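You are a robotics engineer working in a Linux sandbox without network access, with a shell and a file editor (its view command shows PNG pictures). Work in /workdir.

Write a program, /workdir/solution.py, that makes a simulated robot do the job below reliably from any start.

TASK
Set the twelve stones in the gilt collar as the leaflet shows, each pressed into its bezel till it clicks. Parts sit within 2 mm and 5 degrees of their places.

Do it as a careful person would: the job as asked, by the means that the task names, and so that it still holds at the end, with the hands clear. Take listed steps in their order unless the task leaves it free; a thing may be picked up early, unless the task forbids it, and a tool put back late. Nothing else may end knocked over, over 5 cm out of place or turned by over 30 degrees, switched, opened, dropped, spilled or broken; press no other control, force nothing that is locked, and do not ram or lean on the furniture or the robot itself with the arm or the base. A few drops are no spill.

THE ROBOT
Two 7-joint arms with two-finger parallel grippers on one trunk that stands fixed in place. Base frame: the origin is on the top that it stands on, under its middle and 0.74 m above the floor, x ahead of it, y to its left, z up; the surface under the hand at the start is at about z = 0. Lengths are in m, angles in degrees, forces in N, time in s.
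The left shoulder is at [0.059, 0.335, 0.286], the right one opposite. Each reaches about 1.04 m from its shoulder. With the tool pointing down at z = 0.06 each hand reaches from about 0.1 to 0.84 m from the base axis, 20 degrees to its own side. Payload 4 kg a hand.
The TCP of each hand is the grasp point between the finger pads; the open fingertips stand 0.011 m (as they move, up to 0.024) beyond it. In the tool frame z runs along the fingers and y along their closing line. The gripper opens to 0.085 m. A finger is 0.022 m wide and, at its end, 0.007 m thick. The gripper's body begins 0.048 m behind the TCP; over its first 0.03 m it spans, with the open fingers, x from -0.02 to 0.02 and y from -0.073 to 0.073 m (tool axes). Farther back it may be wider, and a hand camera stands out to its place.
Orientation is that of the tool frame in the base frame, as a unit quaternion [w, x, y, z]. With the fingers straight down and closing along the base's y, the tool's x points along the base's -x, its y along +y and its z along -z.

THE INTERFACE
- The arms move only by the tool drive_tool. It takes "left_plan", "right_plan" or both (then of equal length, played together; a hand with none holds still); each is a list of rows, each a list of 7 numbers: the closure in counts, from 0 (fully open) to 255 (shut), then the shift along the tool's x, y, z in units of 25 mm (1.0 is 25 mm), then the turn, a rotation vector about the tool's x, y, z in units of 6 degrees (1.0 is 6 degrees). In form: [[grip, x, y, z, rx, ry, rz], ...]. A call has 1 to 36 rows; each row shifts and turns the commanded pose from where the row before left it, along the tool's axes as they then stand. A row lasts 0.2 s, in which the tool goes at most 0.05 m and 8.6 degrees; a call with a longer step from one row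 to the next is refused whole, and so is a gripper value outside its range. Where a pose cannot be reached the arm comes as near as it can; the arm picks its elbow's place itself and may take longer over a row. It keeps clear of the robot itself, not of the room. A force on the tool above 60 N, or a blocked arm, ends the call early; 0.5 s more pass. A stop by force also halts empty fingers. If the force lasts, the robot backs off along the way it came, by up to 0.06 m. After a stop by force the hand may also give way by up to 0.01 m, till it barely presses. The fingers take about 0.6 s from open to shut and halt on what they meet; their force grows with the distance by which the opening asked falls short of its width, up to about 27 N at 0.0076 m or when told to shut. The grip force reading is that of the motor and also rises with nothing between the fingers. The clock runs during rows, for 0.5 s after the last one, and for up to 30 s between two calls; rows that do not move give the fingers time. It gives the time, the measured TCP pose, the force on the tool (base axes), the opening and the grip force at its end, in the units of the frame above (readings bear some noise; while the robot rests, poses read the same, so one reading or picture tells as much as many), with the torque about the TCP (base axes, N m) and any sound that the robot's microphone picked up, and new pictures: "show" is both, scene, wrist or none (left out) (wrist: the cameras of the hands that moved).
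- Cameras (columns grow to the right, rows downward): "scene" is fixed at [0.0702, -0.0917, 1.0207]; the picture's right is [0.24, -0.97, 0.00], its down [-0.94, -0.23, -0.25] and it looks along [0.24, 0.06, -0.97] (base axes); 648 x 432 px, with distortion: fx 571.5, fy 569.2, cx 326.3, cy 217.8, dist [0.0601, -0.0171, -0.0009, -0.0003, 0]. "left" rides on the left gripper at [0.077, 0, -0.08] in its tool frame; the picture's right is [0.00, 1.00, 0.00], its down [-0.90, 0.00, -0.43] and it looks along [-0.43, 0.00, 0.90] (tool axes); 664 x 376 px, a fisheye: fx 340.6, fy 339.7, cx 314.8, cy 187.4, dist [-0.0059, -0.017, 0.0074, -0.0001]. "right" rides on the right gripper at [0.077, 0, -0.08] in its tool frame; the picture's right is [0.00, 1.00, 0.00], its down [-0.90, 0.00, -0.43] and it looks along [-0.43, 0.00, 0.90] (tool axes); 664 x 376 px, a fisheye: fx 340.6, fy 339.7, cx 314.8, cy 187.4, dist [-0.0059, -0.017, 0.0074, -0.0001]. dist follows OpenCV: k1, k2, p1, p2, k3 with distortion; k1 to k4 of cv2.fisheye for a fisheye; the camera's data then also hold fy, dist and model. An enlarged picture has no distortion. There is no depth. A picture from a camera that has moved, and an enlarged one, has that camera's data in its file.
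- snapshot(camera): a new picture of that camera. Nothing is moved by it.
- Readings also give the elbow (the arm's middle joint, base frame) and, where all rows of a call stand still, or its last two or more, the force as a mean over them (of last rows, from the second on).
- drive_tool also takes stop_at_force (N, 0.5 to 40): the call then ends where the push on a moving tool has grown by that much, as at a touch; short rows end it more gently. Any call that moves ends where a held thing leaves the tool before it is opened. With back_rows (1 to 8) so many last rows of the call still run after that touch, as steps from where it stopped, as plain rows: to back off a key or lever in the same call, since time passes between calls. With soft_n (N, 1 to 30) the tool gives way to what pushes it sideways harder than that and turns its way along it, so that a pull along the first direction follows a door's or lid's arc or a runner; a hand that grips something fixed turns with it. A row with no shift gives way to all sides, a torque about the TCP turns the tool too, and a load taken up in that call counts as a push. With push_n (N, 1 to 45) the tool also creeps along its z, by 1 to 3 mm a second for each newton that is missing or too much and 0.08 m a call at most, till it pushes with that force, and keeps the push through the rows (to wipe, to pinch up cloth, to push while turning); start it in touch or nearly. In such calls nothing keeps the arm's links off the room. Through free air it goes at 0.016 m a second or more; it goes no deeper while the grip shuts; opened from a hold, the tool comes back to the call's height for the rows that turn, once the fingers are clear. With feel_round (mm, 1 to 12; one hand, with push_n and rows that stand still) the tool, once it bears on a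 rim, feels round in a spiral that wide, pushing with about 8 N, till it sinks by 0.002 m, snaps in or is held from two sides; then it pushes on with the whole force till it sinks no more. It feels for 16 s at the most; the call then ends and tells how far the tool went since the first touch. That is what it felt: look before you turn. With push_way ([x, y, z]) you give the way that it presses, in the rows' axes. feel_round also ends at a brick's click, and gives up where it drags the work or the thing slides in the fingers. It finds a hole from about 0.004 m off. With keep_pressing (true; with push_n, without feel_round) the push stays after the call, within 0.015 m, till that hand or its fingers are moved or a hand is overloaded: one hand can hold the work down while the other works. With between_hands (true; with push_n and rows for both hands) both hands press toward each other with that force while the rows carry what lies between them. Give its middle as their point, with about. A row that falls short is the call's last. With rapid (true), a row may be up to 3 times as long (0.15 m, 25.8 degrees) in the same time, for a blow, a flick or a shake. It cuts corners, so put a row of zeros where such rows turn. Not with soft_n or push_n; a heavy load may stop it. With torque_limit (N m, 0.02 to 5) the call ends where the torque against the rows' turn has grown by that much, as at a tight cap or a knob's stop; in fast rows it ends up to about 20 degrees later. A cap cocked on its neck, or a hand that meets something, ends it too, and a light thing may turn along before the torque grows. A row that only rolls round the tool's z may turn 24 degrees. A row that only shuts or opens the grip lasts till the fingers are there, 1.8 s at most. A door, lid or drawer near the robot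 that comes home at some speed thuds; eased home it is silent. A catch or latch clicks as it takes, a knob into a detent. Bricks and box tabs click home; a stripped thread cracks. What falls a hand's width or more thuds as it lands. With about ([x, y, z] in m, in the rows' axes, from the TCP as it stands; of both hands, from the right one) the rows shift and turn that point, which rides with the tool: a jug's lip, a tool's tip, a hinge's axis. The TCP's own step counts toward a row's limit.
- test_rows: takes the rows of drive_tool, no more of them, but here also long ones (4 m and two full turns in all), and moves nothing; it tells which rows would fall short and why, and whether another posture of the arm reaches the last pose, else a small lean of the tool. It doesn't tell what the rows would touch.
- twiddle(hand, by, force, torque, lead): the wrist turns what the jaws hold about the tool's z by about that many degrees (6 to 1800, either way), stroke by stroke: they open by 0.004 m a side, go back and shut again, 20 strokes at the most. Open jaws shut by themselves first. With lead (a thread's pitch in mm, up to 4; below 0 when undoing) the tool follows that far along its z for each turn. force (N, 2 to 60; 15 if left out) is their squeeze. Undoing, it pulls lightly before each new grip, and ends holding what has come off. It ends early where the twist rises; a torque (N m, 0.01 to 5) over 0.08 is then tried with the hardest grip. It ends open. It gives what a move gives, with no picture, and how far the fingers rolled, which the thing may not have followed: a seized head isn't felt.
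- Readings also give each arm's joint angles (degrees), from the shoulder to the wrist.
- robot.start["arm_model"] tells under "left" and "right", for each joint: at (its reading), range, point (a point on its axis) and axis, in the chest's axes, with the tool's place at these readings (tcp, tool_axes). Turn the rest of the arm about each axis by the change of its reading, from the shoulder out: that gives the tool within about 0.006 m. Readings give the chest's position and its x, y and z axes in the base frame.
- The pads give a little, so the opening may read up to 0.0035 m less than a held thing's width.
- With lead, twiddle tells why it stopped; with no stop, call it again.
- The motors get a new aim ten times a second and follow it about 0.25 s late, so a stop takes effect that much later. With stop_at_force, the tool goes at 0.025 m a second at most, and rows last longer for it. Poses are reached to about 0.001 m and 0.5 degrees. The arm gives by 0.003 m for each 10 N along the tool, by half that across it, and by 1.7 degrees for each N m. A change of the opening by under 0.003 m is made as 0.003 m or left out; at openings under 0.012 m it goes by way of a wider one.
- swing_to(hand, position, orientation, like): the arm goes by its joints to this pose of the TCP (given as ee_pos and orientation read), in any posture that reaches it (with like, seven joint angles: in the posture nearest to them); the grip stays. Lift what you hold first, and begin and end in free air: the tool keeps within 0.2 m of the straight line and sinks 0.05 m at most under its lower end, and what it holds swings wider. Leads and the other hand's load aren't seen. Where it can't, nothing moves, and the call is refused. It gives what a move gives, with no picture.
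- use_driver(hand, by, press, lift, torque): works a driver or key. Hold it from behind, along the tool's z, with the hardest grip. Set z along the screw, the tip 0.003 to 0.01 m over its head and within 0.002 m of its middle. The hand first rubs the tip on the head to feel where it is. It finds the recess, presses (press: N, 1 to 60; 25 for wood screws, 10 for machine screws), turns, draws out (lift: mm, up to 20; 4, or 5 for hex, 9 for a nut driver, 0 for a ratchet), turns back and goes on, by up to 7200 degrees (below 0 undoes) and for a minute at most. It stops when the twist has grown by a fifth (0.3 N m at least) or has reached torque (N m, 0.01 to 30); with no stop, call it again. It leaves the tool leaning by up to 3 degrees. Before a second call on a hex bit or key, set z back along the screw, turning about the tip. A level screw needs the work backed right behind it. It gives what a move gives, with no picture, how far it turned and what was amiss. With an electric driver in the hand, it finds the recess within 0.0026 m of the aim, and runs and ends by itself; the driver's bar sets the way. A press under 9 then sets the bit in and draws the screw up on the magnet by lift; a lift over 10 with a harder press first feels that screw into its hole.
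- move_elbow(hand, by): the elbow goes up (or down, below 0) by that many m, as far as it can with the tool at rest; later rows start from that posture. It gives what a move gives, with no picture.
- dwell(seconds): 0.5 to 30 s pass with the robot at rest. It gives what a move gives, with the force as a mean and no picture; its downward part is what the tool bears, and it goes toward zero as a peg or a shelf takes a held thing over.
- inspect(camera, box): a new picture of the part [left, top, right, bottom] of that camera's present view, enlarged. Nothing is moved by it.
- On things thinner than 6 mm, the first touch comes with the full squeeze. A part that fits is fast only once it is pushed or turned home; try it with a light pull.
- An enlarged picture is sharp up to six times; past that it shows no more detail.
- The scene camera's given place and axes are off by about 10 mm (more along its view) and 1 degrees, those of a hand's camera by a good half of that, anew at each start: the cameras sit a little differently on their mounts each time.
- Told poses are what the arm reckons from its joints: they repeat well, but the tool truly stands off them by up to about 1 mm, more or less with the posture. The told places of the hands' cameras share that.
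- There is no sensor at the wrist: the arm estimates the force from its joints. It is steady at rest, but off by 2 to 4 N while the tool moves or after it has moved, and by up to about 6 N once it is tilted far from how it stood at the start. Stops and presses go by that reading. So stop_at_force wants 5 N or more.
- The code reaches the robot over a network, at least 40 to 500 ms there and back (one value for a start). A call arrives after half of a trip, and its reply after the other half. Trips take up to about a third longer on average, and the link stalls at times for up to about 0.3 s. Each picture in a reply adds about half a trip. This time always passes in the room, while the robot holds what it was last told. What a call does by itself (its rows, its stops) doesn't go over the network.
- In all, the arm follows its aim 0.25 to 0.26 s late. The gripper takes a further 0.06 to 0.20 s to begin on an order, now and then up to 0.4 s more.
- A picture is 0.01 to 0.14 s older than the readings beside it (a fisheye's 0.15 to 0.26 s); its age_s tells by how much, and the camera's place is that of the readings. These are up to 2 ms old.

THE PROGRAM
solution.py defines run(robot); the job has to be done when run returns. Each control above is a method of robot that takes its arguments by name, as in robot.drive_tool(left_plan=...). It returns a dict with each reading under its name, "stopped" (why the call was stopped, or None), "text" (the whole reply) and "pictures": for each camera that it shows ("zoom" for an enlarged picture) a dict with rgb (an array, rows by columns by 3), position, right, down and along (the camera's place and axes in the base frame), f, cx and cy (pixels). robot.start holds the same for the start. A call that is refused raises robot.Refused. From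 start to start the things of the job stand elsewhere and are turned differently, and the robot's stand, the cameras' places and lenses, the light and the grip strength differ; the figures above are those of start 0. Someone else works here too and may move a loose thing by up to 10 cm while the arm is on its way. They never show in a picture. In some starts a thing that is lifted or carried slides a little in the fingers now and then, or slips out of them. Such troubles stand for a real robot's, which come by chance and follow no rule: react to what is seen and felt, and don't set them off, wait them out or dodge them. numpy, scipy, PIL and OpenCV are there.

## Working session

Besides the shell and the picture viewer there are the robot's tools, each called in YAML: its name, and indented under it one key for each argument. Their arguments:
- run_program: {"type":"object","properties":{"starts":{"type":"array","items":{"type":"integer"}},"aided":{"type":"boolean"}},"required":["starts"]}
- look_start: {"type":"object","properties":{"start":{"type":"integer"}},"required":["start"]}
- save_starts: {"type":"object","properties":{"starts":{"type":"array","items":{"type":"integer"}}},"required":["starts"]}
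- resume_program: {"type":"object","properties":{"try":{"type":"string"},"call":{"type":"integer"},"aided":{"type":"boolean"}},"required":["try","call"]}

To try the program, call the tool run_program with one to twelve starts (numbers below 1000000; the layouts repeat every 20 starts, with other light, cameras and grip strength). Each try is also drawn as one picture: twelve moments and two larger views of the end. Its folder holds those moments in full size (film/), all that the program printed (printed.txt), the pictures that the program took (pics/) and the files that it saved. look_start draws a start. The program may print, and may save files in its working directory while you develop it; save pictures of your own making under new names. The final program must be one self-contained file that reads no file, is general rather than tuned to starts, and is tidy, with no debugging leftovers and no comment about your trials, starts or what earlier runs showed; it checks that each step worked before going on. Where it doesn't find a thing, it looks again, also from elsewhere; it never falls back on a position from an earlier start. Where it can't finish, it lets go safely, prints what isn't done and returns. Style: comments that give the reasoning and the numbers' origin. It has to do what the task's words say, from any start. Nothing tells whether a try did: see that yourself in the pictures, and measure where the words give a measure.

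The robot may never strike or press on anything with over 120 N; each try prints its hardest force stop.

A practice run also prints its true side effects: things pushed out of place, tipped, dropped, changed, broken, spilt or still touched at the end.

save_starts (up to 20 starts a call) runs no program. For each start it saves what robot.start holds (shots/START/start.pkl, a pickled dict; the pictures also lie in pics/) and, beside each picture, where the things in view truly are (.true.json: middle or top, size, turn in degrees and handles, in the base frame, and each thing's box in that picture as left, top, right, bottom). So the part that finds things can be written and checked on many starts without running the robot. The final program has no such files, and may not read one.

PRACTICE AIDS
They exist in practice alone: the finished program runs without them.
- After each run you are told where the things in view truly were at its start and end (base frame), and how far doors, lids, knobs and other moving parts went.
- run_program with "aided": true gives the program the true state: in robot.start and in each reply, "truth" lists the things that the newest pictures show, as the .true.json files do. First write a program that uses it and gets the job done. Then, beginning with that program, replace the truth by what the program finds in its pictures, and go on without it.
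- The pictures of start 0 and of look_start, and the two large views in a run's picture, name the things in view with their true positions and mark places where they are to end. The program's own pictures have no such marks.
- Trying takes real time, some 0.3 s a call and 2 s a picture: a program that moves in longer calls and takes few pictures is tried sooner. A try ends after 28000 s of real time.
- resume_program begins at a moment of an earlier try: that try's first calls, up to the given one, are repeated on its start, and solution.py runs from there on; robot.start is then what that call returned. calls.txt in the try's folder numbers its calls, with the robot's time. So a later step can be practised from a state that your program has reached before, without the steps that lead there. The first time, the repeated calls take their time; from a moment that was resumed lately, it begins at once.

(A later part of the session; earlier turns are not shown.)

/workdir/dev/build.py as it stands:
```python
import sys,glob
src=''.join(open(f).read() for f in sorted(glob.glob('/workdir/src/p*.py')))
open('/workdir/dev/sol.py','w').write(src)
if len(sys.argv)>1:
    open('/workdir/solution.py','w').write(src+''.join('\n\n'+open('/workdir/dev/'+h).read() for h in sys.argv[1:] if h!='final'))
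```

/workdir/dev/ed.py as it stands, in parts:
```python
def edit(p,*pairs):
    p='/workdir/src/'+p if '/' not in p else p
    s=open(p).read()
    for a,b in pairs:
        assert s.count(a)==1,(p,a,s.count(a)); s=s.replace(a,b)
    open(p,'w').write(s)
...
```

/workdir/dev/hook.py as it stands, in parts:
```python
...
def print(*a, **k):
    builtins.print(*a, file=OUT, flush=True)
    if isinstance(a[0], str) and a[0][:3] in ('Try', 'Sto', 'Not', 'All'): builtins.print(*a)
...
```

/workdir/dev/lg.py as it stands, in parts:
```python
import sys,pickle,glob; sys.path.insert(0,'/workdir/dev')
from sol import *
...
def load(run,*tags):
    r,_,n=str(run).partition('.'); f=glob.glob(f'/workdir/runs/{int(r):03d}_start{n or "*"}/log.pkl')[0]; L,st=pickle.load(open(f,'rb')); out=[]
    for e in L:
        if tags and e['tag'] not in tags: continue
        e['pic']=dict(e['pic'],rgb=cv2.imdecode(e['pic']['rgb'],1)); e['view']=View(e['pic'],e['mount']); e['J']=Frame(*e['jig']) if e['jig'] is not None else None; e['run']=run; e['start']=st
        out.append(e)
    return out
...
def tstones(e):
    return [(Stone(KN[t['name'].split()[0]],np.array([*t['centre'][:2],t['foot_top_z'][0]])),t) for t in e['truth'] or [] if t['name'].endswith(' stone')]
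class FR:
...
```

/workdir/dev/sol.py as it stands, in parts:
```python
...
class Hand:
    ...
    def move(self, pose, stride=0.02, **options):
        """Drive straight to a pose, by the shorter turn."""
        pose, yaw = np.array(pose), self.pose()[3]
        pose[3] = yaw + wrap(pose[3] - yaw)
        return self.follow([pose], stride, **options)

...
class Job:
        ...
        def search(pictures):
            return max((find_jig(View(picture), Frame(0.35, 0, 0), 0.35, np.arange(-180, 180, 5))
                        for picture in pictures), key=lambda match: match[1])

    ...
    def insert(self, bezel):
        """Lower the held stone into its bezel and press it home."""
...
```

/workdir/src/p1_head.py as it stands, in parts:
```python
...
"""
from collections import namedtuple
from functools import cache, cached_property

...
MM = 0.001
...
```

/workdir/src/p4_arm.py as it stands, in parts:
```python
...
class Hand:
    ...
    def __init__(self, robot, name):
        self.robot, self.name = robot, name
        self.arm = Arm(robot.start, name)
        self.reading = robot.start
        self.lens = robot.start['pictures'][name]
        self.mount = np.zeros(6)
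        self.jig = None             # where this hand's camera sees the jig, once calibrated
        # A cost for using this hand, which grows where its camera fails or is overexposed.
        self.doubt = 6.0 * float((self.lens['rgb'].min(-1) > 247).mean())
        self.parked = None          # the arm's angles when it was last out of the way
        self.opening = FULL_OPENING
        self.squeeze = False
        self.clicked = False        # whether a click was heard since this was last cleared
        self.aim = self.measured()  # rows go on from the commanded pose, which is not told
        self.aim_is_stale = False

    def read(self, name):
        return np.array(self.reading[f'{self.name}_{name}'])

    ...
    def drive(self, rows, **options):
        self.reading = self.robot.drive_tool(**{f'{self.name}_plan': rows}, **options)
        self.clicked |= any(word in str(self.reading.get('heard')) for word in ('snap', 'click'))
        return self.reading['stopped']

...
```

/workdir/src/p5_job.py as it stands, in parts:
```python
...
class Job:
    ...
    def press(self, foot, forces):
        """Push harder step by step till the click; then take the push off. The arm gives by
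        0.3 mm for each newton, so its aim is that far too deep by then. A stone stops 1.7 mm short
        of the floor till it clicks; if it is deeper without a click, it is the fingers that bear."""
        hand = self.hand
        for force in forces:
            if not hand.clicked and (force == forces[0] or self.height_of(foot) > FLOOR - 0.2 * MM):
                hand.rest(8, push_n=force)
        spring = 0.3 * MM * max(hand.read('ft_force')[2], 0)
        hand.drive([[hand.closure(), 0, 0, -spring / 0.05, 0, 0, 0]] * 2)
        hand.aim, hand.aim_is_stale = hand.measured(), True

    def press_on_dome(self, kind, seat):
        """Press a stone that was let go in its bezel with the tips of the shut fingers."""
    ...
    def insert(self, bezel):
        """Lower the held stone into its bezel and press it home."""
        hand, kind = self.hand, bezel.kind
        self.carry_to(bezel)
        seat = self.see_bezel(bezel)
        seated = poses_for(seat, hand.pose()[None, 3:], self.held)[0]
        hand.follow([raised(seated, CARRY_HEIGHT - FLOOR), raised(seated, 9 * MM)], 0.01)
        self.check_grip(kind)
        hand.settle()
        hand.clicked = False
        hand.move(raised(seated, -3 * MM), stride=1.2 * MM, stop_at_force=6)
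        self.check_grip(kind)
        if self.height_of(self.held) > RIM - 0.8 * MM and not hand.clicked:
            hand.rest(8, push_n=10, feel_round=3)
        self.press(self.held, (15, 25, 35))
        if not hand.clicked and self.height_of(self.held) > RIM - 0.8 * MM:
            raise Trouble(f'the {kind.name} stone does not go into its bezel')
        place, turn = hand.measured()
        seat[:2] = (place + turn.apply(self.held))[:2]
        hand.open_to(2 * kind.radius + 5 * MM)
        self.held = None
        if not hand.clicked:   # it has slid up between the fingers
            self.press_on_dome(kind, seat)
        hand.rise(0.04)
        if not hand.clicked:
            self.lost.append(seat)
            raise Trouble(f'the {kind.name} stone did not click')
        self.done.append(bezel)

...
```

```bash
cd /workdir; cat > tmp/r1.py <<'E'
import re,glob,numpy as np
rows=[]
pat=re.compile(r'\[\s*(-?[\d.]+)\s+(-?[\d.]+)\s+(-?[\d.]+)\s*\] F \[(.*?)\]')
for f in sorted(glob.glob('runs/01[46]_start*/log.txt')):
    L=[l for l in open(f) if not l.startswith('   ')]
    for i,l in enumerate(L):
        if 'insert/press/rest' in l and 'HEARD snap' in l and 'fill/insert/press' in L[i+1] and 'open_to' in L[i+2]:
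            def g(l):
                m=pat.search(l); return np.array(m.groups()[:3],float)*1000, np.array(m.group(4).split(','),float)
            j=i
            while 'stop_at' not in L[j]: j-=1
            (p0,F0),(p1,F1),(p2,F2),(p3,F3)=g(L[j]),g(l),g(L[i+1]),g(L[i+2])
            rows.append([F1[2],p1[2]-p0[2],p2[2]-p1[2],F2[2],p3[2]-p2[2],F3[2],np.hypot(*F1[:2]),np.hypot(*(p3-p1)[:2]),'pop' in L[i+1]])
R=np.array(rows); np.set_printoptions(precision=2,suppress=True,linewidth=150)
print('F dz_press dz_release Frel dz_open Fopen Flat dxy pop')
for name,m in (('15',R[:,0]<20),('25',R[:,0]>=20)):
    print(name,m.sum()); print(np.percentile(R[m],[0,5,50,95,100],axis=0))
print(R[np.argsort(-R[:,2])[:8]])
E
python3 tmp/r1.py; python3 - <<'E'
import sys,glob; sys.path.insert(0,'/workdir/dev')
from lg import *
for d in sorted(glob.glob('/workdir/runs/01[046]_start*')):
    r=d.split('/')[-1].replace('_start','.')
    L,st=pickle.load(open(d+'/log.pkl','rb'))
    T=[t for t in L[-1]['truth'] or [] if t['name'].endswith(' stone')]
    print(r,len(T),sorted(set(t['foot_top_z'][0] for t in T)),end=' | ')
E
```

```text
F dz_press dz_release Frel dz_open Fopen Flat dxy pop
15 126
[[11.   -1.7  -0.1   0.7  -1.6  -2.5   1.04  0.    0.  ]
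 [13.2  -1.5   0.    2.23 -1.38 -1.48  1.66  0.    0.  ]
 [14.75 -1.2   0.    4.7  -0.1  -0.1   3.4   0.22  0.  ]
 [16.88 -1.    0.1   7.15  0.    1.58  5.84  0.54  0.  ]
 [17.3  -0.4   0.1   7.7   1.1   2.6   7.29  1.02  0.  ]]
25 145
[[22.6  -2.   -0.2   2.   -1.2  -1.    2.1   0.    0.  ]
 [23.5  -1.6  -0.1   5.6  -0.2  -0.4   3.17  0.02  0.  ]
 [25.1  -1.3   0.    8.9  -0.1   1.    6.14  0.28  0.  ]
 [26.4  -0.9   0.08 12.6   0.    2.4   9.25  0.58  0.  ]
 [26.9  -0.7   1.1  13.4   0.1   3.2  10.92  0.91  1.  ]]
[[26.7  -0.9   1.1  12.6   0.1   0.9   7.84  0.32  1.  ]
 [24.   -1.4   0.1  11.7  -0.2   1.3   6.8   0.1   0.  ]
 [13.5  -1.3   0.1   6.1  -0.1   0.    2.06  0.    0.  ]
 [13.2  -1.7   0.1   6.2  -0.1   0.4   1.64  0.14  0.  ]
 [13.7  -0.4   0.1   6.1  -0.2   1.    3.62  0.41  0.  ]
 [24.8  -1.4   0.1   7.7  -0.1   1.6   4.49  0.22  0.  ]
 [26.2  -1.3   0.1   8.8  -0.2   0.9   6.55  0.22  0.  ]
 [25.4  -1.4   0.1   5.6  -0.2   1.5   5.88  0.45  0.  ]]
010.10 12 [0.019] | 010.11 12 [0.019] | 010.12 12 [0.019] | 010.5 12 [0.019] | 010.6 12 [0.019] | 010.7 12 [0.019] | 010.8 12 [0.019] | 010.9 12 [0.019] | 014.1 12 [0.019] | 014.11 12 [0.019] | 014.13 12 [0.019] | 014.14 12 [0.0, 0.019, 0.045] | 014.15 12 [0.019] | 014.16 12 [0.019] | 014.17 12 [0.019] | 014.18 12 [0.019] | 014.19 12 [0.019] | 014.20 12 [0.019] | 014.21 12 [0.019] | 014.22 12 [0.019] | 016.23 12 [0.019] | 016.24 12 [0.019, 0.02] | 016.26 12 [0.019] | 016.28 12 [0.019] | 016.30 12 [0.019] | 016.31 12 [0.019] | 016.34 12 [0.019] | 016.35 12 [0.019] | 016.37 12 [0.019] | 016.38 12 [0.019] | 016.54 12 [0.019] | 016.59 12 [0.019] | 
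```

```bash
cd /workdir; python3 - <<'E'
import sys; sys.path.insert(0,'dev')
from ed import *
edit('src/p1_head.py',("from collections import namedtuple\n","import re\nfrom collections import namedtuple\n"))
edit('src/p4_arm.py',("""        self.clicked |= any(word in str(self.reading.get('heard')) for word in ('snap', 'click'))
""","""        for sound in re.findall('snap|click|pop', str(self.reading.get('heard'))):
            self.clicked = sound != 'pop'   # a stone pops as it comes loose again
"""),("self.clicked = False        # whether a click was heard since this was last cleared","self.clicked = False        # whether the stone at hand was heard to click home"))
edit('src/p5_job.py',('''        """Push harder step by step till the click; then take the push off. The arm gives by
        0.3 mm for each newton, so its aim is that far too deep by then. A stone stops 1.7 mm short
        of the floor till it clicks; if it is deeper without a click, it is the fingers that bear."""
''','''        """Push harder step by step till the click; then ease off. A stone stops 1.7 mm short of
        the floor till it clicks; if it is deeper without a click, it is the fingers that bear."""
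'''),('''        spring = 0.3 * MM * max(hand.read('ft_force')[2], 0)
''','''        # The arm gives by 0.3 mm for each newton, so its aim is that far too deep by now. The force
        # may read 4 N high, and a pull of 5 N can free the stone again, so 5 N of the push stay.
        spring = 0.3 * MM * max(hand.read('ft_force')[2] - 5, 0)
'''),('''        if not hand.clicked:   # it has slid up between the fingers
            self.press_on_dome(kind, seat)
''','''        for _ in range(2):
            if not hand.clicked:   # it has slid up between the fingers, or has come loose again
                self.press_on_dome(kind, seat)
'''))
E
cat dev/ed.py; python3 dev/build.py hook.py
```

```text
def edit(p,*pairs):
    p='/workdir/src/'+p if '/' not in p else p
    s=open(p).read()
    for a,b in pairs:
        assert s.count(a)==1,(p,a,s.count(a)); s=s.replace(a,b)
    open(p,'w').write(s)
def between(p,a,b,new):
    p='/workdir/src/'+p if '/' not in p else p
    s=open(p).read(); i=s.index(a); j=s.index(b,i+1) if b else len(s)
    open(p,'w').write(s[:i]+new+s[j:])
```

run_program:
  starts: [24,40,41,43,44,45,46,47,48,49,50,51]
  aided: true

```text
start 24: the program ran to its end; ended at 507 s after 312 calls; force stops 0; side effects: none; picture: runs/017_start24/film.png
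truly, at the start (base frame, m): teal stone middle [0.105, 0.006, 0.009], turned -136.0 degrees; red stone middle [0.293, -0.21, 0.009], turned -178.0 degrees; blue stone middle [0.212, 0.211, 0.008], turned 174.0 degrees; green stone middle [0.387, 0.19, 0.008], turned 53.0 degrees; red stone middle [0.086, -0.096, 0.009], turned 126.0 degrees; blue stone middle [0.419, -0.046, 0.008], turned -164.0 degrees; green stone middle [0.418, 0.039, 0.008], turned -140.0 degrees; white stone middle [0.139, 0.07, 0.007], turned -147.0 degrees; white stone middle [0.141, 0.183, 0.007], turned 177.0 degrees; white stone middle [0.236, -0.252, 0.007], turned -96.0 degrees; white stone middle [0.381, -0.24, 0.007], turned -119.0 degrees; white stone middle [0.049, 0.175, 0.007], turned -8.0 degrees; leaflet middle [0.544, -0.01, 0.133], turned -90.0 degrees; green bead stock jar middle [0.58, 0.37, 0.054], turned -94.0 degrees; gilt collar middle [0.283, -0.01, 0.019], turned -90.0 degrees
truly, at the end (base frame, m): teal stone middle [0.228, -0.01, 0.028], turned 178.0 degrees; red stone middle [0.236, -0.046, 0.028], turned 122.0 degrees; blue stone middle [0.255, 0.05, 0.027], turned -141.0 degrees; green stone middle [0.278, -0.086, 0.027], turned 38.0 degrees; red stone middle [0.236, 0.025, 0.028], turned 66.0 degrees; blue stone middle [0.254, -0.071, 0.027], turned 106.0 degrees; green stone middle [0.279, 0.065, 0.027], turned -64.0 degrees; white stone middle [0.199, -0.05, 0.026], turned -176.0 degrees; white stone middle [0.19, -0.01, 0.026], turned 73.0 degrees; white stone middle [0.222, 0.063, 0.026], turned -140.0 degrees; white stone middle [0.221, -0.084, 0.026], turned -59.0 degrees; white stone middle [0.199, 0.03, 0.026], turned -25.0 degrees; gilt collar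 middle [0.284, -0.011, 0.019], turned -90.0 degrees; leaflet middle [0.544, -0.01, 0.133], turned -90.0 degrees; brass finial middle [0.26, -0.69, 0.158], turned -90.0 degrees; silver fluted bead middle [0.26, -0.69, 0.141], turned -90.0 degrees
All twelve stones are set.

start 40: the program ran to its end; ended at 527 s after 304 calls; force stops 0; side effects: none; picture: runs/017_start40/film.png
truly, at the start (base frame, m): teal stone middle [0.297, -0.332, 0.009], turned -15.0 degrees; red stone middle [0.476, -0.336, 0.009], turned -23.0 degrees; blue stone middle [0.169, 0.156, 0.008], turned 24.0 degrees; green stone middle [0.323, 0.287, 0.008], turned 3.0 degrees; red stone middle [0.185, -0.155, 0.009], turned 129.0 degrees; blue stone middle [0.373, -0.195, 0.008], turned 179.0 degrees; green stone middle [0.305, 0.164, 0.008], turned -36.0 degrees; white stone middle [0.24, 0.247, 0.007], turned 58.0 degrees; white stone middle [0.498, 0.165, 0.007], turned -138.0 degrees; white stone middle [0.328, -0.184, 0.007], turned -151.0 degrees; white stone middle [0.177, -0.291, 0.007], turned 1.0 degrees; white stone middle [0.471, 0.119, 0.007], turned -5.0 degrees; leaflet middle [0.598, -0.094, 0.133], turned -91.0 degrees; gilt collar middle [0.333, -0.01, 0.019], turned -90.0 degrees; green bead stock jar middle [0.63, 0.37, 0.054], turned -94.0 degrees
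truly, at the end (base frame, m): teal stone middle [0.277, -0.011, 0.028], turned 30.0 degrees; red stone middle [0.285, 0.025, 0.028], turned 172.0 degrees; blue stone middle [0.304, 0.05, 0.027], turned -66.0 degrees; green stone middle [0.328, 0.065, 0.027], turned 64.0 degrees; red stone middle [0.285, -0.046, 0.028], turned -141.0 degrees; blue stone middle [0.304, -0.072, 0.027], turned -107.0 degrees; green stone middle [0.328, -0.086, 0.027], turned -111.0 degrees; white stone middle [0.248, -0.051, 0.026], turned 28.0 degrees; white stone middle [0.239, -0.011, 0.026], turned -78.0 degrees; white stone middle [0.271, -0.084, 0.026], turned -120.0 degrees; white stone middle [0.271, 0.062, 0.026], turned 0.0 degrees; white stone middle [0.248, 0.029, 0.026], turned -20.0 degrees; gilt collar middle [0.333, -0.011, 0.019], turned -90.0 degrees; leaflet middle [0.598, -0.094, 0.133], turned -91.0 degrees; brass finial middle [0.31, -0.69, 0.158], turned -90.0 degrees; silver fluted bead middle [0.31, -0.69, 0.141], turned -90.0 degrees
All twelve stones are set.

start 41: the program ran to its end; ended at 627 s after 340 calls; force stops 0; side effects: none; picture: runs/017_start41/film.png
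truly, at the start (base frame, m): teal stone middle [0.44, -0.212, 0.009], turned 34.0 degrees; red stone middle [0.181, -0.234, 0.009], turned 122.0 degrees; blue stone middle [0.297, 0.172, 0.008], turned -98.0 degrees; green stone middle [0.263, -0.18, 0.008], turned -105.0 degrees; red stone middle [0.116, -0.129, 0.009], turned -37.0 degrees; blue stone middle [0.07, -0.068, 0.008], turned 47.0 degrees; green stone middle [0.104, 0.129, 0.008], turned 113.0 degrees; white stone middle [0.286, 0.26, 0.007], turned -166.0 degrees; white stone middle [0.154, 0.271, 0.007], turned -18.0 degrees; white stone middle [0.279, -0.286, 0.007], turned 105.0 degrees; white stone middle [0.317, -0.271, 0.007], turned 26.0 degrees; white stone middle [0.411, 0.282, 0.007], turned 44.0 degrees; leaflet middle [0.55, 0.063, 0.133], turned -91.0 degrees; scrap tray middle [0.29, -0.49, 0.012], turned -90.0 degrees; leaflet middle [0.544, -0.69, 0.133], turned -90.0 degrees; brass finial middle [0.26, -0.69, 0.158], turned -90.0 degrees
truly, at the end (base frame, m): teal stone middle [0.229, -0.008, 0.028], turned 40.0 degrees; red stone middle [0.236, -0.044, 0.028], turned 76.0 degrees; blue stone middle [0.254, -0.069, 0.027], turned 158.0 degrees; green stone middle [0.278, -0.085, 0.027], turned 179.0 degrees; red stone middle [0.237, 0.027, 0.028], turned -98.0 degrees; blue stone middle [0.256, 0.052, 0.027], turned 17.0 degrees; green stone middle [0.28, 0.066, 0.027], turned 38.0 degrees; white stone middle [0.221, -0.081, 0.026], turned -91.0 degrees; white stone middle [0.223, 0.065, 0.026], turned -49.0 degrees; white stone middle [0.2, 0.032, 0.026], turned 90.0 degrees; white stone middle [0.191, -0.008, 0.026], turned 56.0 degrees; white stone middle [0.199, -0.048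, 0.026], turned 164.0 degrees; gilt collar middle [0.284, -0.009, 0.019], turned -91.0 degrees; leaflet middle [0.55, 0.063, 0.133], turned -91.0 degrees
Trying again: the teal stone is not between the fingers.
All twelve stones are set.

start 43: the program ran to its end; ended at 550 s after 323 calls; force stops 0; side effects: none; picture: runs/017_start43/film.png
truly, at the start (base frame, m): teal stone middle [0.419, -0.294, 0.009], turned -50.0 degrees; red stone middle [0.439, -0.238, 0.009], turned 143.0 degrees; blue stone middle [0.448, 0.195, 0.008], turned 176.0 degrees; green stone middle [0.301, 0.119, 0.008], turned -67.0 degrees; red stone middle [0.239, -0.292, 0.009], turned -165.0 degrees; blue stone middle [0.475, -0.167, 0.008], turned 148.0 degrees; green stone middle [0.257, 0.257, 0.008], turned 143.0 degrees; white stone middle [0.178, -0.169, 0.007], turned -171.0 degrees; white stone middle [0.114, -0.047, 0.007], turned -157.0 degrees; white stone middle [0.366, -0.287, 0.007], turned -81.0 degrees; white stone middle [0.159, -0.269, 0.007], turned -80.0 degrees; white stone middle [0.15, 0.091, 0.007], turned -160.0 degrees; leaflet middle [0.594, -0.06, 0.133], turned -90.0 degrees; gilt collar middle [0.333, -0.06, 0.019], turned -90.0 degrees; green bead stock jar middle [0.63, 0.32, 0.054], turned -94.0 degrees; scrap tray middle [0.34, -0.54, 0.012], turned -90.0 degrees
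truly, at the end (base frame, m): teal stone middle [0.279, -0.061, 0.028], turned 24.0 degrees; red stone middle [0.286, -0.096, 0.028], turned -156.0 degrees; blue stone middle [0.305, 0.0, 0.027], turned -108.0 degrees; green stone middle [0.329, -0.136, 0.027], turned -141.0 degrees; red stone middle [0.286, -0.025, 0.028], turned -90.0 degrees; blue stone middle [0.305, -0.122, 0.027], turned 103.0 degrees; green stone middle [0.329, 0.015, 0.027], turned -157.0 degrees; white stone middle [0.249, -0.021, 0.026], turned -170.0 degrees; white stone middle [0.241, -0.061, 0.026], turned 173.0 degrees; white stone middle [0.272, -0.134, 0.026], turned -6.0 degrees; white stone middle [0.272, 0.012, 0.026], turned -50.0 degrees; white stone middle [0.249, -0.101, 0.026], turned -114.0 degrees; gilt collar middle [0.334, -0.061, 0.019], turned -90.0 degrees; leaflet middle [0.594, -0.06, 0.133], turned -90.0 degrees; brass finial middle [0.31, -0.74, 0.158], turned -90.0 degrees; silver fluted bead middle [0.31, -0.74, 0.141], turned -90.0 degrees
Trying again: the red stone is no longer where it was.
Trying again: the white stone is not between the fingers.
All twelve stones are set.

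start 44: the program ran to its end; ended at 502 s after 305 calls; force stops 0; side effects: none; picture: runs/017_start44/film.png
truly, at the start (base frame, m): teal stone middle [0.105, 0.006, 0.009], turned -136.0 degrees; red stone middle [0.293, -0.21, 0.009], turned -178.0 degrees; blue stone middle [0.212, 0.211, 0.008], turned 174.0 degrees; green stone middle [0.387, 0.19, 0.008], turned 53.0 degrees; red stone middle [0.086, -0.096, 0.009], turned 126.0 degrees; blue stone middle [0.419, -0.046, 0.008], turned -164.0 degrees; green stone middle [0.418, 0.039, 0.008], turned -140.0 degrees; white stone middle [0.139, 0.07, 0.007], turned -147.0 degrees; white stone middle [0.141, 0.183, 0.007], turned 177.0 degrees; white stone middle [0.236, -0.252, 0.007], turned -96.0 degrees; white stone middle [0.381, -0.24, 0.007], turned -119.0 degrees; white stone middle [0.049, 0.175, 0.007], turned -8.0 degrees; leaflet middle [0.544, -0.01, 0.133], turned -90.0 degrees; gilt collar middle [0.283, -0.01, 0.019], turned -90.0 degrees; green bead stock jar middle [0.58, 0.37, 0.054], turned -94.0 degrees
truly, at the end (base frame, m): teal stone middle [0.229, -0.011, 0.028], turned 179.0 degrees; red stone middle [0.236, 0.024, 0.028], turned -102.0 degrees; blue stone middle [0.254, 0.05, 0.027], turned -95.0 degrees; green stone middle [0.28, -0.086, 0.027], turned 39.0 degrees; red stone middle [0.237, -0.046, 0.028], turned 82.0 degrees; blue stone middle [0.256, -0.071, 0.027], turned 152.0 degrees; green stone middle [0.278, 0.065, 0.027], turned -64.0 degrees; white stone middle [0.2, -0.051, 0.026], turned -161.0 degrees; white stone middle [0.199, 0.029, 0.026], turned -152.0 degrees; white stone middle [0.221, 0.062, 0.026], turned -155.0 degrees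; white stone middle [0.223, -0.084, 0.026], turned -73.0 degrees; white stone middle [0.191, -0.012, 0.026], turned 22.0 degrees; gilt collar middle [0.284, -0.01, 0.019], turned -89.0 degrees; leaflet middle [0.544, -0.01, 0.133], turned -90.0 degrees; brass finial middle [0.26, -0.69, 0.158], turned -90.0 degrees; silver fluted bead middle [0.26, -0.69, 0.141], turned -90.0 degrees
All twelve stones are set.

start 45: the program ran to its end; ended at 513 s after 311 calls; force stops 0; side effects: none; picture: runs/017_start45/film.png
truly, at the start (base frame, m): teal stone middle [0.187, -0.006, 0.009], turned 46.0 degrees; red stone middle [0.448, -0.2, 0.009], turned -12.0 degrees; blue stone middle [0.239, 0.173, 0.008], turned 30.0 degrees; green stone middle [0.303, 0.22, 0.008], turned 65.0 degrees; red stone middle [0.149, -0.193, 0.009], turned -47.0 degrees; blue stone middle [0.492, -0.297, 0.008], turned 172.0 degrees; green stone middle [0.263, 0.241, 0.008], turned -149.0 degrees; white stone middle [0.105, 0.045, 0.007], turned -97.0 degrees; white stone middle [0.409, 0.184, 0.007], turned -52.0 degrees; white stone middle [0.419, -0.255, 0.007], turned -50.0 degrees; white stone middle [0.511, -0.207, 0.007], turned 162.0 degrees; white stone middle [0.266, 0.293, 0.007], turned -180.0 degrees; green bead stock jar middle [0.68, 0.37, 0.054], turned -94.0 degrees; gilt collar middle [0.383, -0.01, 0.019], turned -90.0 degrees; leaflet middle [0.646, -0.091, 0.133], turned -92.0 degrees
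truly, at the end (base frame, m): teal stone middle [0.328, -0.01, 0.028], turned 31.0 degrees; red stone middle [0.335, -0.046, 0.028], turned -42.0 degrees; blue stone middle [0.354, 0.051, 0.027], turned 120.0 degrees; green stone middle [0.378, -0.086, 0.027], turned 20.0 degrees; red stone middle [0.335, 0.025, 0.028], turned 30.0 degrees; blue stone middle [0.354, -0.071, 0.027], turned -93.0 degrees; green stone middle [0.378, 0.065, 0.027], turned -74.0 degrees; white stone middle [0.321, 0.063, 0.026], turned -110.0 degrees; white stone middle [0.29, -0.01, 0.026], turned -112.0 degrees; white stone middle [0.321, -0.084, 0.026], turned 25.0 degrees; white stone middle [0.299, -0.05, 0.026], turned -108.0 degrees; white stone middle [0.298, 0.03, 0.026], turned -150.0 degrees; gilt collar middle [0.383, -0.01, 0.019], turned -90.0 degrees; leaflet middle [0.646, -0.091, 0.133], turned -92.0 degrees
Trying again: the red stone is no longer where it was.
All twelve stones are set.

start 46: the program ran to its end; ended at 521 s after 293 calls; force stops 0; side effects: none; picture: runs/017_start46/film.png
truly, at the start (base frame, m): teal stone middle [0.456, -0.252, 0.009], turned -60.0 degrees; red stone middle [0.4, -0.295, 0.009], turned -157.0 degrees; blue stone middle [0.384, 0.194, 0.008], turned 150.0 degrees; green stone middle [0.361, 0.131, 0.008], turned 29.0 degrees; red stone middle [0.2, -0.139, 0.009], turned 27.0 degrees; blue stone middle [0.464, -0.327, 0.008], turned -105.0 degrees; green stone middle [0.283, 0.169, 0.008], turned 163.0 degrees; white stone middle [0.138, 0.047, 0.007], turned -76.0 degrees; white stone middle [0.18, 0.231, 0.007], turned 70.0 degrees; white stone middle [0.385, -0.249, 0.007], turned 113.0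 degrees; white stone middle [0.233, -0.332, 0.007], turned 177.0 degrees; white stone middle [0.426, 0.175, 0.007], turned -131.0 degrees; gilt collar middle [0.383, -0.06, 0.019], turned -90.0 degrees; leaflet middle [0.644, -0.06, 0.133], turned -90.0 degrees; scrap tray middle [0.39, -0.54, 0.012], turned -90.0 degrees
truly, at the end (base frame, m): teal stone middle [0.328, -0.062, 0.028], turned -58.0 degrees; red stone middle [0.336, -0.097, 0.028], turned 175.0 degrees; blue stone middle [0.355, -0.122, 0.027], turned 34.0 degrees; green stone middle [0.376, 0.015, 0.027], turned 89.0 degrees; red stone middle [0.334, -0.026, 0.028], turned 104.0 degrees; blue stone middle [0.352, 0.0, 0.027], turned -120.0 degrees; green stone middle [0.379, -0.136, 0.027], turned -136.0 degrees; white stone middle [0.299, -0.102, 0.026], turned -137.0 degrees; white stone middle [0.297, -0.022, 0.026], turned 54.0 degrees; white stone middle [0.322, -0.135, 0.026], turned 141.0 degrees; white stone middle [0.319, 0.012, 0.026], turned 162.0 degrees; white stone middle [0.29, -0.062, 0.026], turned -147.0 degrees; gilt collar middle [0.383, -0.06, 0.019], turned -89.0 degrees; leaflet middle [0.644, -0.06, 0.133], turned -90.0 degrees; brass finial middle [0.36, -0.74, 0.158], turned -90.0 degrees; silver fluted bead middle [0.36, -0.74, 0.141], turned -90.0 degrees
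All twelve stones are set.

start 47: the program ran to its end; ended at 475 s after 284 calls; force stops 0; side effects: none; picture: runs/017_start47/film.png
truly, at the start (base frame, m): teal stone middle [0.523, -0.255, 0.009], turned -89.0 degrees; red stone middle [0.487, -0.205, 0.009], turned -36.0 degrees; blue stone middle [0.514, 0.149, 0.008], turned -15.0 degrees; green stone middle [0.235, 0.141, 0.008], turned 113.0 degrees; red stone middle [0.418, -0.218, 0.009], turned 76.0 degrees; blue stone middle [0.384, -0.323, 0.008], turned 53.0 degrees; green stone middle [0.368, 0.287, 0.008], turned -75.0 degrees; white stone middle [0.42, 0.177, 0.007], turned -111.0 degrees; white stone middle [0.279, 0.146, 0.007], turned -154.0 degrees; white stone middle [0.231, -0.191, 0.007], turned 23.0 degrees; white stone middle [0.186, -0.082, 0.007], turned -96.0 degrees; white stone middle [0.137, 0.157, 0.007], turned 18.0 degrees; leaflet middle [0.65, 0.077, 0.133], turned -91.0 degrees; gilt collar middle [0.383, -0.01, 0.019], turned -90.0 degrees; green bead stock jar middle [0.68, 0.37, 0.054], turned -94.0 degrees
truly, at the end (base frame, m): teal stone middle [0.329, -0.011, 0.028], turned -44.0 degrees; red stone middle [0.336, 0.024, 0.028], turned -50.0 degrees; blue stone middle [0.354, 0.05, 0.027], turned -75.0 degrees; green stone middle [0.378, 0.065, 0.027], turned 158.0 degrees; red stone middle [0.336, -0.047, 0.028], turned -178.0 degrees; blue stone middle [0.355, -0.072, 0.027], turned 129.0 degrees; green stone middle [0.38, -0.086, 0.027], turned -165.0 degrees; white stone middle [0.291, -0.012, 0.026], turned 9.0 degrees; white stone middle [0.299, 0.028, 0.026], turned 131.0 degrees; white stone middle [0.321, 0.062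, 0.026], turned 98.0 degrees; white stone middle [0.3, -0.052, 0.026], turned -110.0 degrees; white stone middle [0.323, -0.085, 0.026], turned -27.0 degrees; gilt collar middle [0.384, -0.011, 0.019], turned -89.0 degrees; leaflet middle [0.65, 0.077, 0.133], turned -91.0 degrees; brass finial middle [0.36, -0.69, 0.158], turned -90.0 degrees; silver fluted bead middle [0.36, -0.69, 0.141], turned -90.0 degrees
All twelve stones are set.

start 48: the program ran to its end; ended at 469 s after 298 calls; force stops 0; side effects: none; picture: runs/017_start48/film.png
truly, at the start (base frame, m): teal stone middle [0.141, -0.264, 0.009], turned 125.0 degrees; red stone middle [0.416, -0.223, 0.009], turned 122.0 degrees; blue stone middle [0.412, 0.303, 0.008], turned 40.0 degrees; green stone middle [0.323, 0.212, 0.008], turned 38.0 degrees; red stone middle [0.222, -0.023, 0.009], turned -62.0 degrees; blue stone middle [0.335, -0.288, 0.008], turned 81.0 degrees; green stone middle [0.239, -0.13, 0.008], turned -114.0 degrees; white stone middle [0.371, 0.176, 0.007], turned 55.0 degrees; white stone middle [0.416, 0.219, 0.007], turned -62.0 degrees; white stone middle [0.473, -0.179, 0.007], turned -10.0 degrees; white stone middle [0.325, -0.162, 0.007], turned 5.0 degrees; white stone middle [0.17, 0.053, 0.007], turned -167.0 degrees; leaflet middle [0.646, 0.02, 0.133], turned -91.0 degrees; scrap tray middle [0.39, -0.49, 0.012], turned -90.0 degrees; gilt collar middle [0.383, -0.01, 0.019], turned -90.0 degrees; orange faceted bead middle [0.36, -0.69, 0.128], turned -90.0 degrees
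truly, at the end (base frame, m): teal stone middle [0.327, -0.009, 0.028], turned 140.0 degrees; red stone middle [0.334, -0.044, 0.028], turned -145.0 degrees; blue stone middle [0.354, 0.052, 0.027], turned -50.0 degrees; green stone middle [0.378, 0.067, 0.027], turned 98.0 degrees; red stone middle [0.335, 0.027, 0.028], turned -47.0 degrees; blue stone middle [0.353, -0.07, 0.027], turned -8.0 degrees; green stone middle [0.377, -0.084, 0.027], turned -144.0 degrees; white stone middle [0.321, 0.065, 0.026], turned 25.0 degrees; white stone middle [0.298, 0.032, 0.026], turned -77.0 degrees; white stone middle [0.298, -0.049, 0.026], turned 19.0 degrees; white stone middle [0.32, -0.082, 0.026], turned 19.0 degrees; white stone middle [0.289, -0.008, 0.026], turned -137.0 degrees; gilt collar middle [0.382, -0.009, 0.019], turned -90.0 degrees; leaflet middle [0.646, 0.02, 0.133], turned -91.0 degrees; brass finial middle [0.36, -0.69, 0.158], turned -90.0 degrees; silver fluted bead middle [0.36, -0.69, 0.141], turned -90.0 degrees
All twelve stones are set.

start 49: the program ran to its end; ended at 534 s after 310 calls; force stops 0; side effects: none; picture: runs/017_start49/film.png
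truly, at the start (base frame, m): teal stone middle [0.266, -0.294, 0.009], turned 96.0 degrees; red stone middle [0.394, -0.416, 0.009], turned -95.0 degrees; blue stone middle [0.15, 0.123, 0.008], turned 84.0 degrees; green stone middle [0.409, 0.176, 0.008], turned -56.0 degrees; red stone middle [0.204, -0.102, 0.009], turned -72.0 degrees; blue stone middle [0.352, -0.285, 0.008], turned 133.0 degrees; green stone middle [0.19, 0.181, 0.008], turned -94.0 degrees; white stone middle [0.439, 0.217, 0.007], turned -58.0 degrees; white stone middle [0.406, 0.135, 0.007], turned -166.0 degrees; white stone middle [0.438, -0.359, 0.007], turned -171.0 degrees; white stone middle [0.175, -0.28, 0.007], turned -24.0 degrees; white stone middle [0.326, 0.114, 0.007], turned -138.0 degrees; leaflet middle [0.641, -0.097, 0.133], turned -91.0 degrees; gilt collar middle [0.383, -0.06, 0.019], turned -90.0 degrees; scrap tray middle [0.39, -0.54, 0.012], turned -90.0 degrees; green bead stock jar middle [0.68, 0.32, 0.054], turned -94.0 degrees
truly, at the end (base frame, m): teal stone middle [0.327, -0.06, 0.028], turned 126.0 degrees; red stone middle [0.334, -0.024, 0.028], turned 85.0 degrees; blue stone middle [0.353, 0.001, 0.027], turned 144.0 degrees; green stone middle [0.378, -0.135, 0.027], turned -72.0 degrees; red stone middle [0.335, -0.095, 0.028], turned -147.0 degrees; blue stone middle [0.354, -0.121, 0.027], turned 58.0 degrees; green stone middle [0.377, 0.016, 0.027], turned -34.0 degrees; white stone middle [0.298, -0.02, 0.026], turned 2.0 degrees; white stone middle [0.289, -0.06, 0.026], turned -106.0 degrees; white stone middle [0.298, -0.1, 0.026], turned -125.0 degrees; white stone middle [0.32, 0.013, 0.026], turned 21.0 degrees; white stone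 middle [0.321, -0.133, 0.026], turned -168.0 degrees; gilt collar middle [0.382, -0.06, 0.019], turned -90.0 degrees; leaflet middle [0.641, -0.097, 0.133], turned -91.0 degrees; brass finial middle [0.36, -0.74, 0.158], turned -90.0 degrees; silver fluted bead middle [0.36, -0.74, 0.141], turned -90.0 degrees
All twelve stones are set.

start 50: the program ran to its end; ended at 462 s after 286 calls; force stops 0; side effects: none; picture: runs/017_start50/film.png
truly, at the start (base frame, m): teal stone middle [0.13, -0.032, 0.009], turned -141.0 degrees; red stone middle [0.177, -0.154, 0.009], turned -108.0 degrees; blue stone middle [0.358, 0.329, 0.008], turned -89.0 degrees; green stone middle [0.171, 0.112, 0.008], turned -2.0 degrees; red stone middle [0.36, -0.211, 0.009], turned -130.0 degrees; blue stone middle [0.344, -0.151, 0.008], turned 12.0 degrees; green stone middle [0.26, 0.262, 0.008], turned -61.0 degrees; white stone middle [0.444, 0.382, 0.007], turned -106.0 degrees; white stone middle [0.305, 0.208, 0.007], turned 176.0 degrees; white stone middle [0.17, 0.147, 0.007], turned 78.0 degrees; white stone middle [0.371, -0.267, 0.007], turned 129.0 degrees; white stone middle [0.083, 0.149, 0.007], turned 161.0 degrees; gilt collar middle [0.333, 0.04, 0.019], turned -90.0 degrees; leaflet middle [0.572, 0.106, 0.133], turned -87.0 degrees; green bead stock jar middle [0.63, 0.42, 0.054], turned -94.0 degrees
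truly, at the end (base frame, m): teal stone middle [0.279, 0.039, 0.028], turned -156.0 degrees; red stone middle [0.286, 0.075, 0.028], turned -48.0 degrees; blue stone middle [0.305, 0.1, 0.027], turned -178.0 degrees; green stone middle [0.329, -0.036, 0.027], turned -107.0 degrees; red stone middle [0.287, 0.004, 0.028], turned -10.0 degrees; blue stone middle [0.305, -0.021, 0.027], turned -92.0 degrees; green stone middle [0.329, 0.115, 0.027], turned 14.0 degrees; white stone middle [0.272, 0.113, 0.026], turned 134.0 degrees; white stone middle [0.249, 0.079, 0.026], turned -153.0 degrees; white stone middle [0.241, 0.039, 0.026], turned 63.0 degrees; white stone middle [0.272, -0.034, 0.026], turned 175.0 degrees; white stone middle [0.25, -0.001, 0.026], turned 115.0 degrees; gilt collar middle [0.334, 0.04, 0.019], turned -90.0 degrees; leaflet middle [0.572, 0.106, 0.133], turned -87.0 degrees; brass finial middle [0.31, -0.64, 0.158], turned -90.0 degrees; silver fluted bead middle [0.31, -0.64, 0.141], turned -90.0 degrees
All twelve stones are set.

start 51: the program ran to its end; ended at 625 s after 351 calls; force stops 0; side effects: none; picture: runs/017_start51/film.png
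truly, at the start (base frame, m): teal stone middle [0.301, -0.241, 0.009], turned -66.0 degrees; red stone middle [0.121, 0.009, 0.009], turned 3.0 degrees; blue stone middle [0.177, 0.179, 0.008], turned -140.0 degrees; green stone middle [0.328, 0.213, 0.008], turned -53.0 degrees; red stone middle [0.421, -0.31, 0.009], turned 166.0 degrees; blue stone middle [0.159, -0.295, 0.008], turned 73.0 degrees; green stone middle [0.172, 0.25, 0.008], turned -66.0 degrees; white stone middle [0.377, 0.198, 0.007], turned 143.0 degrees; white stone middle [0.425, -0.021, 0.007], turned -95.0 degrees; white stone middle [0.174, -0.202, 0.007], turned 78.0 degrees; white stone middle [0.209, -0.22, 0.007], turned 70.0 degrees; white stone middle [0.118, 0.248, 0.007], turned 170.0 degrees; leaflet middle [0.544, -0.01, 0.133], turned -90.0 degrees; green bead stock jar middle [0.58, 0.37, 0.054], turned -94.0 degrees; gilt collar middle [0.283, -0.01, 0.019], turned -90.0 degrees
truly, at the end (base frame, m): teal stone middle [0.229, -0.011, 0.028], turned -38.0 degrees; red stone middle [0.236, 0.024, 0.028], turned 63.0 degrees; blue stone middle [0.256, -0.072, 0.027], turned -66.0 degrees; green stone middle [0.281, -0.086, 0.027], turned -146.0 degrees; red stone middle [0.237, -0.047, 0.028], turned -123.0 degrees; blue stone middle [0.254, 0.05, 0.027], turned 71.0 degrees; green stone middle [0.278, 0.065, 0.027], turned 54.0 degrees; white stone middle [0.2, -0.052, 0.026], turned -127.0 degrees; white stone middle [0.224, -0.085, 0.026], turned -69.0 degrees; white stone middle [0.191, -0.012, 0.026], turned -27.0 degrees; white stone middle [0.199, 0.028, 0.026], turned 25.0 degrees; white stone middle [0.221, 0.062, 0.026], turned 170.0 degrees; gilt collar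 middle [0.284, -0.01, 0.019], turned -89.0 degrees; leaflet middle [0.544, -0.01, 0.133], turned -90.0 degrees
Trying again: the teal stone is no longer where it was.
All twelve stones are set.
```

```bash
cd /workdir; cat > dev/sum2.sh <<'E'
#!/bin/bash
# short summary: only the unusual
for d in /workdir/runs/$1_start*; do f=$d/log.txt; echo "== $(basename $d) $(tail -1 $f) snaps $(grep -c 'HEARD.*snap' $f) domes $(grep -c 'press_on_dome/move.*stop_at' $f) feel $(grep -c "feel_round" $f) touch: $(grep -A1 "insert/move.*stop_at" $f | grep height_of | awk '$3<1.1||$3>2.2{printf "%s ",$3}')"; grep -nE "Trying|TILTED|REFUSED|TEST|Stopped|Traceback|Error|thud|leaves|left the|pop" $f | cut -c1-${2:-160} | head -8; done
E
chmod +x dev/sum2.sh; dev/sum2.sh 017; sed -i 's/01\[46\]_start/017_start/' tmp/r1.py; python3 tmp/r1.py | head -14; grep -n -B7 "not between" runs/017_start4[13]/log.txt | cut -c1-200
```

```text
== 017_start24 All twelve stones are set. snaps 12 domes 1 feel 0 touch: 0.2 
== 017_start40 All twelve stones are set. snaps 12 domes 0 feel 0 touch: 
== 017_start41 All twelve stones are set. snaps 12 domes 0 feel 0 touch: 
38:Trying again: the teal stone is not between the fingers.
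== 017_start43 All twelve stones are set. snaps 12 domes 0 feel 0 touch: 
52:Trying again: the red stone is no longer where it was.
225:Trying again: the white stone is not between the fingers.
== 017_start44 All twelve stones are set. snaps 12 domes 0 feel 0 touch: 
== 017_start45 All twelve stones are set. snaps 12 domes 0 feel 0 touch: 
88:Trying again: the red stone is no longer where it was.
== 017_start46 All twelve stones are set. snaps 12 domes 0 feel 1 touch: 4.01 
== 017_start47 All twelve stones are set. snaps 12 domes 0 feel 0 touch: 
== 017_start48 All twelve stones are set. snaps 12 domes 0 feel 0 touch: 
== 017_start49 All twelve stones are set. snaps 12 domes 0 feel 0 touch: 
== 017_start50 All twelve stones are set. snaps 12 domes 0 feel 0 touch: 0.9 
== 017_start51 All twelve stones are set. snaps 12 domes 0 feel 1 touch: 7.0 0.8 1.0 
49:Trying again: the teal stone is no longer where it was.
F dz_press dz_release Frel dz_open Fopen Flat dxy pop
15 83
[[12.7  -1.8  -0.1   4.2  -1.5  -3.1   0.81  0.    0.  ]
 [13.   -1.5   0.    6.41 -0.19 -1.7   1.7   0.    0.  ]
 [14.8  -1.2   0.    8.7  -0.1  -0.1   3.58  0.14  0.  ]
 [16.6  -0.91  0.   10.19  0.    1.48  5.37  0.36  0.  ]
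 [16.9  -0.8   0.1  10.7   0.    2.    7.5   0.76  0.  ]]
25 59
[[22.8  -2.1  -0.2   5.9  -0.4  -0.9   1.91  0.    0.  ]
 [23.56 -1.7  -0.1   8.25 -0.2  -0.4   3.28  0.1   0.  ]
 [24.8  -1.3   0.   12.   -0.1   0.8   6.01  0.32  0.  ]
 [26.6  -1.    0.01 15.11  0.    2.22  8.21  0.82  0.  ]
 [27.3  -0.7   0.1  16.8   0.1   2.8   9.8   1.06  0.  ]]
[[13.6  -1.    0.1   9.8  -0.1  -0.4   4.24  0.14  0.  ]
runs/017_start41/log.txt-31-   > choose ('teal', array([ 0.4405, -0.2122,  0.    ]), 'right')
runs/017_start41/log.txt-32-36 81 pick/open_to/rest r 1  [0.2793 0.191  0.2521] F [-1.2, -0.4, 0.5] w 0.0425 0.0 q [85, 34, 19, 72, 4, 70, -71]  
runs/017_start41/log.txt-33-38 87 reach/reach/go r 17  [ 0.4417 -0.2119  0.0739] F [0.1, 1.1, 0.7] w 0.0425 0.1 q [35, 33, 25, 114, -22, 37, -25]  
runs/017_start41/log.txt-34-   > stones_in [('teal', [439, -211, 0])]
runs/017_start41/log.txt-35-41 90 reach/reach/go r 2  [ 0.4405 -0.2107  0.0745] F [0.5, 0.8, -0.2] w 0.0425 0.0 q [35, 33, 25, 114, -22, 37, -26]  
runs/017_start41/log.txt-36-42 93 fill/pick/move r 10 {'stop_at_force': 8} [ 0.4401 -0.2108  0.0289] F [-1.2, 1.2, -0.4] w 0.0425 0.0 q [32, 39, 21, 116, -26, 30, -22]  
runs/017_start41/log.txt-37-43 95 pick/shut/rest r 1  [ 0.44   -0.2107  0.0287] F [-0.5, 0.6, -0.8] w 0.0 26.6 q [32, 38, 20, 116, -26, 29, -22]  
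runs/017_start41/log.txt:38:Trying again: the teal stone is not between the fingers.
--
runs/017_start43/log.txt-218-   > choose ('white', array([ 0.1143, -0.0473,  0.    ]), 'right')
runs/017_start43/log.txt-219-228 395 pick/open_to/rest r 1  [ 0.2491 -0.1009  0.0863] F [0.1, -0.4, -0.7] w 0.0268 0.0 q [6, 39, -64, 130, 54, 45, 43]  
runs/017_start43/log.txt-220-230 398 reach/reach/go r 7  [ 0.1197 -0.0447  0.074 ] F [1.7, 0.3, 2.2] w 0.0268 0.1 q [32, 45, -69, 132, 61, 48, 52]  
runs/017_start43/log.txt-221-   > stones_in [('white', [114, -47, 0])]
runs/017_start43/log.txt-222-233 401 reach/reach/go r 3  [ 0.1202 -0.0448  0.0743] F [1.7, 0.2, 2.1] w 0.0268 0.0 q [31, 45, -69, 132, 61, 48, 52]  
runs/017_start43/log.txt-223-234 404 fill/pick/move r 10 {'stop_at_force': 8} [ 0.1206 -0.0454  0.0277] F [1.2, 0.8, 2.2] w 0.0268 0.2 q [38, 50, -60, 134, 73, 44, 42]  
runs/017_start43/log.txt-224-235 405 pick/shut/rest r 1  [ 0.1203 -0.0455  0.0284] F [0.2, 0.6, 1.7] w 0.0 19.8 q [38, 50, -60, 134, 73, 44, 42]  
runs/017_start43/log.txt:225:Trying again: the white stone is not between the fingers.
```

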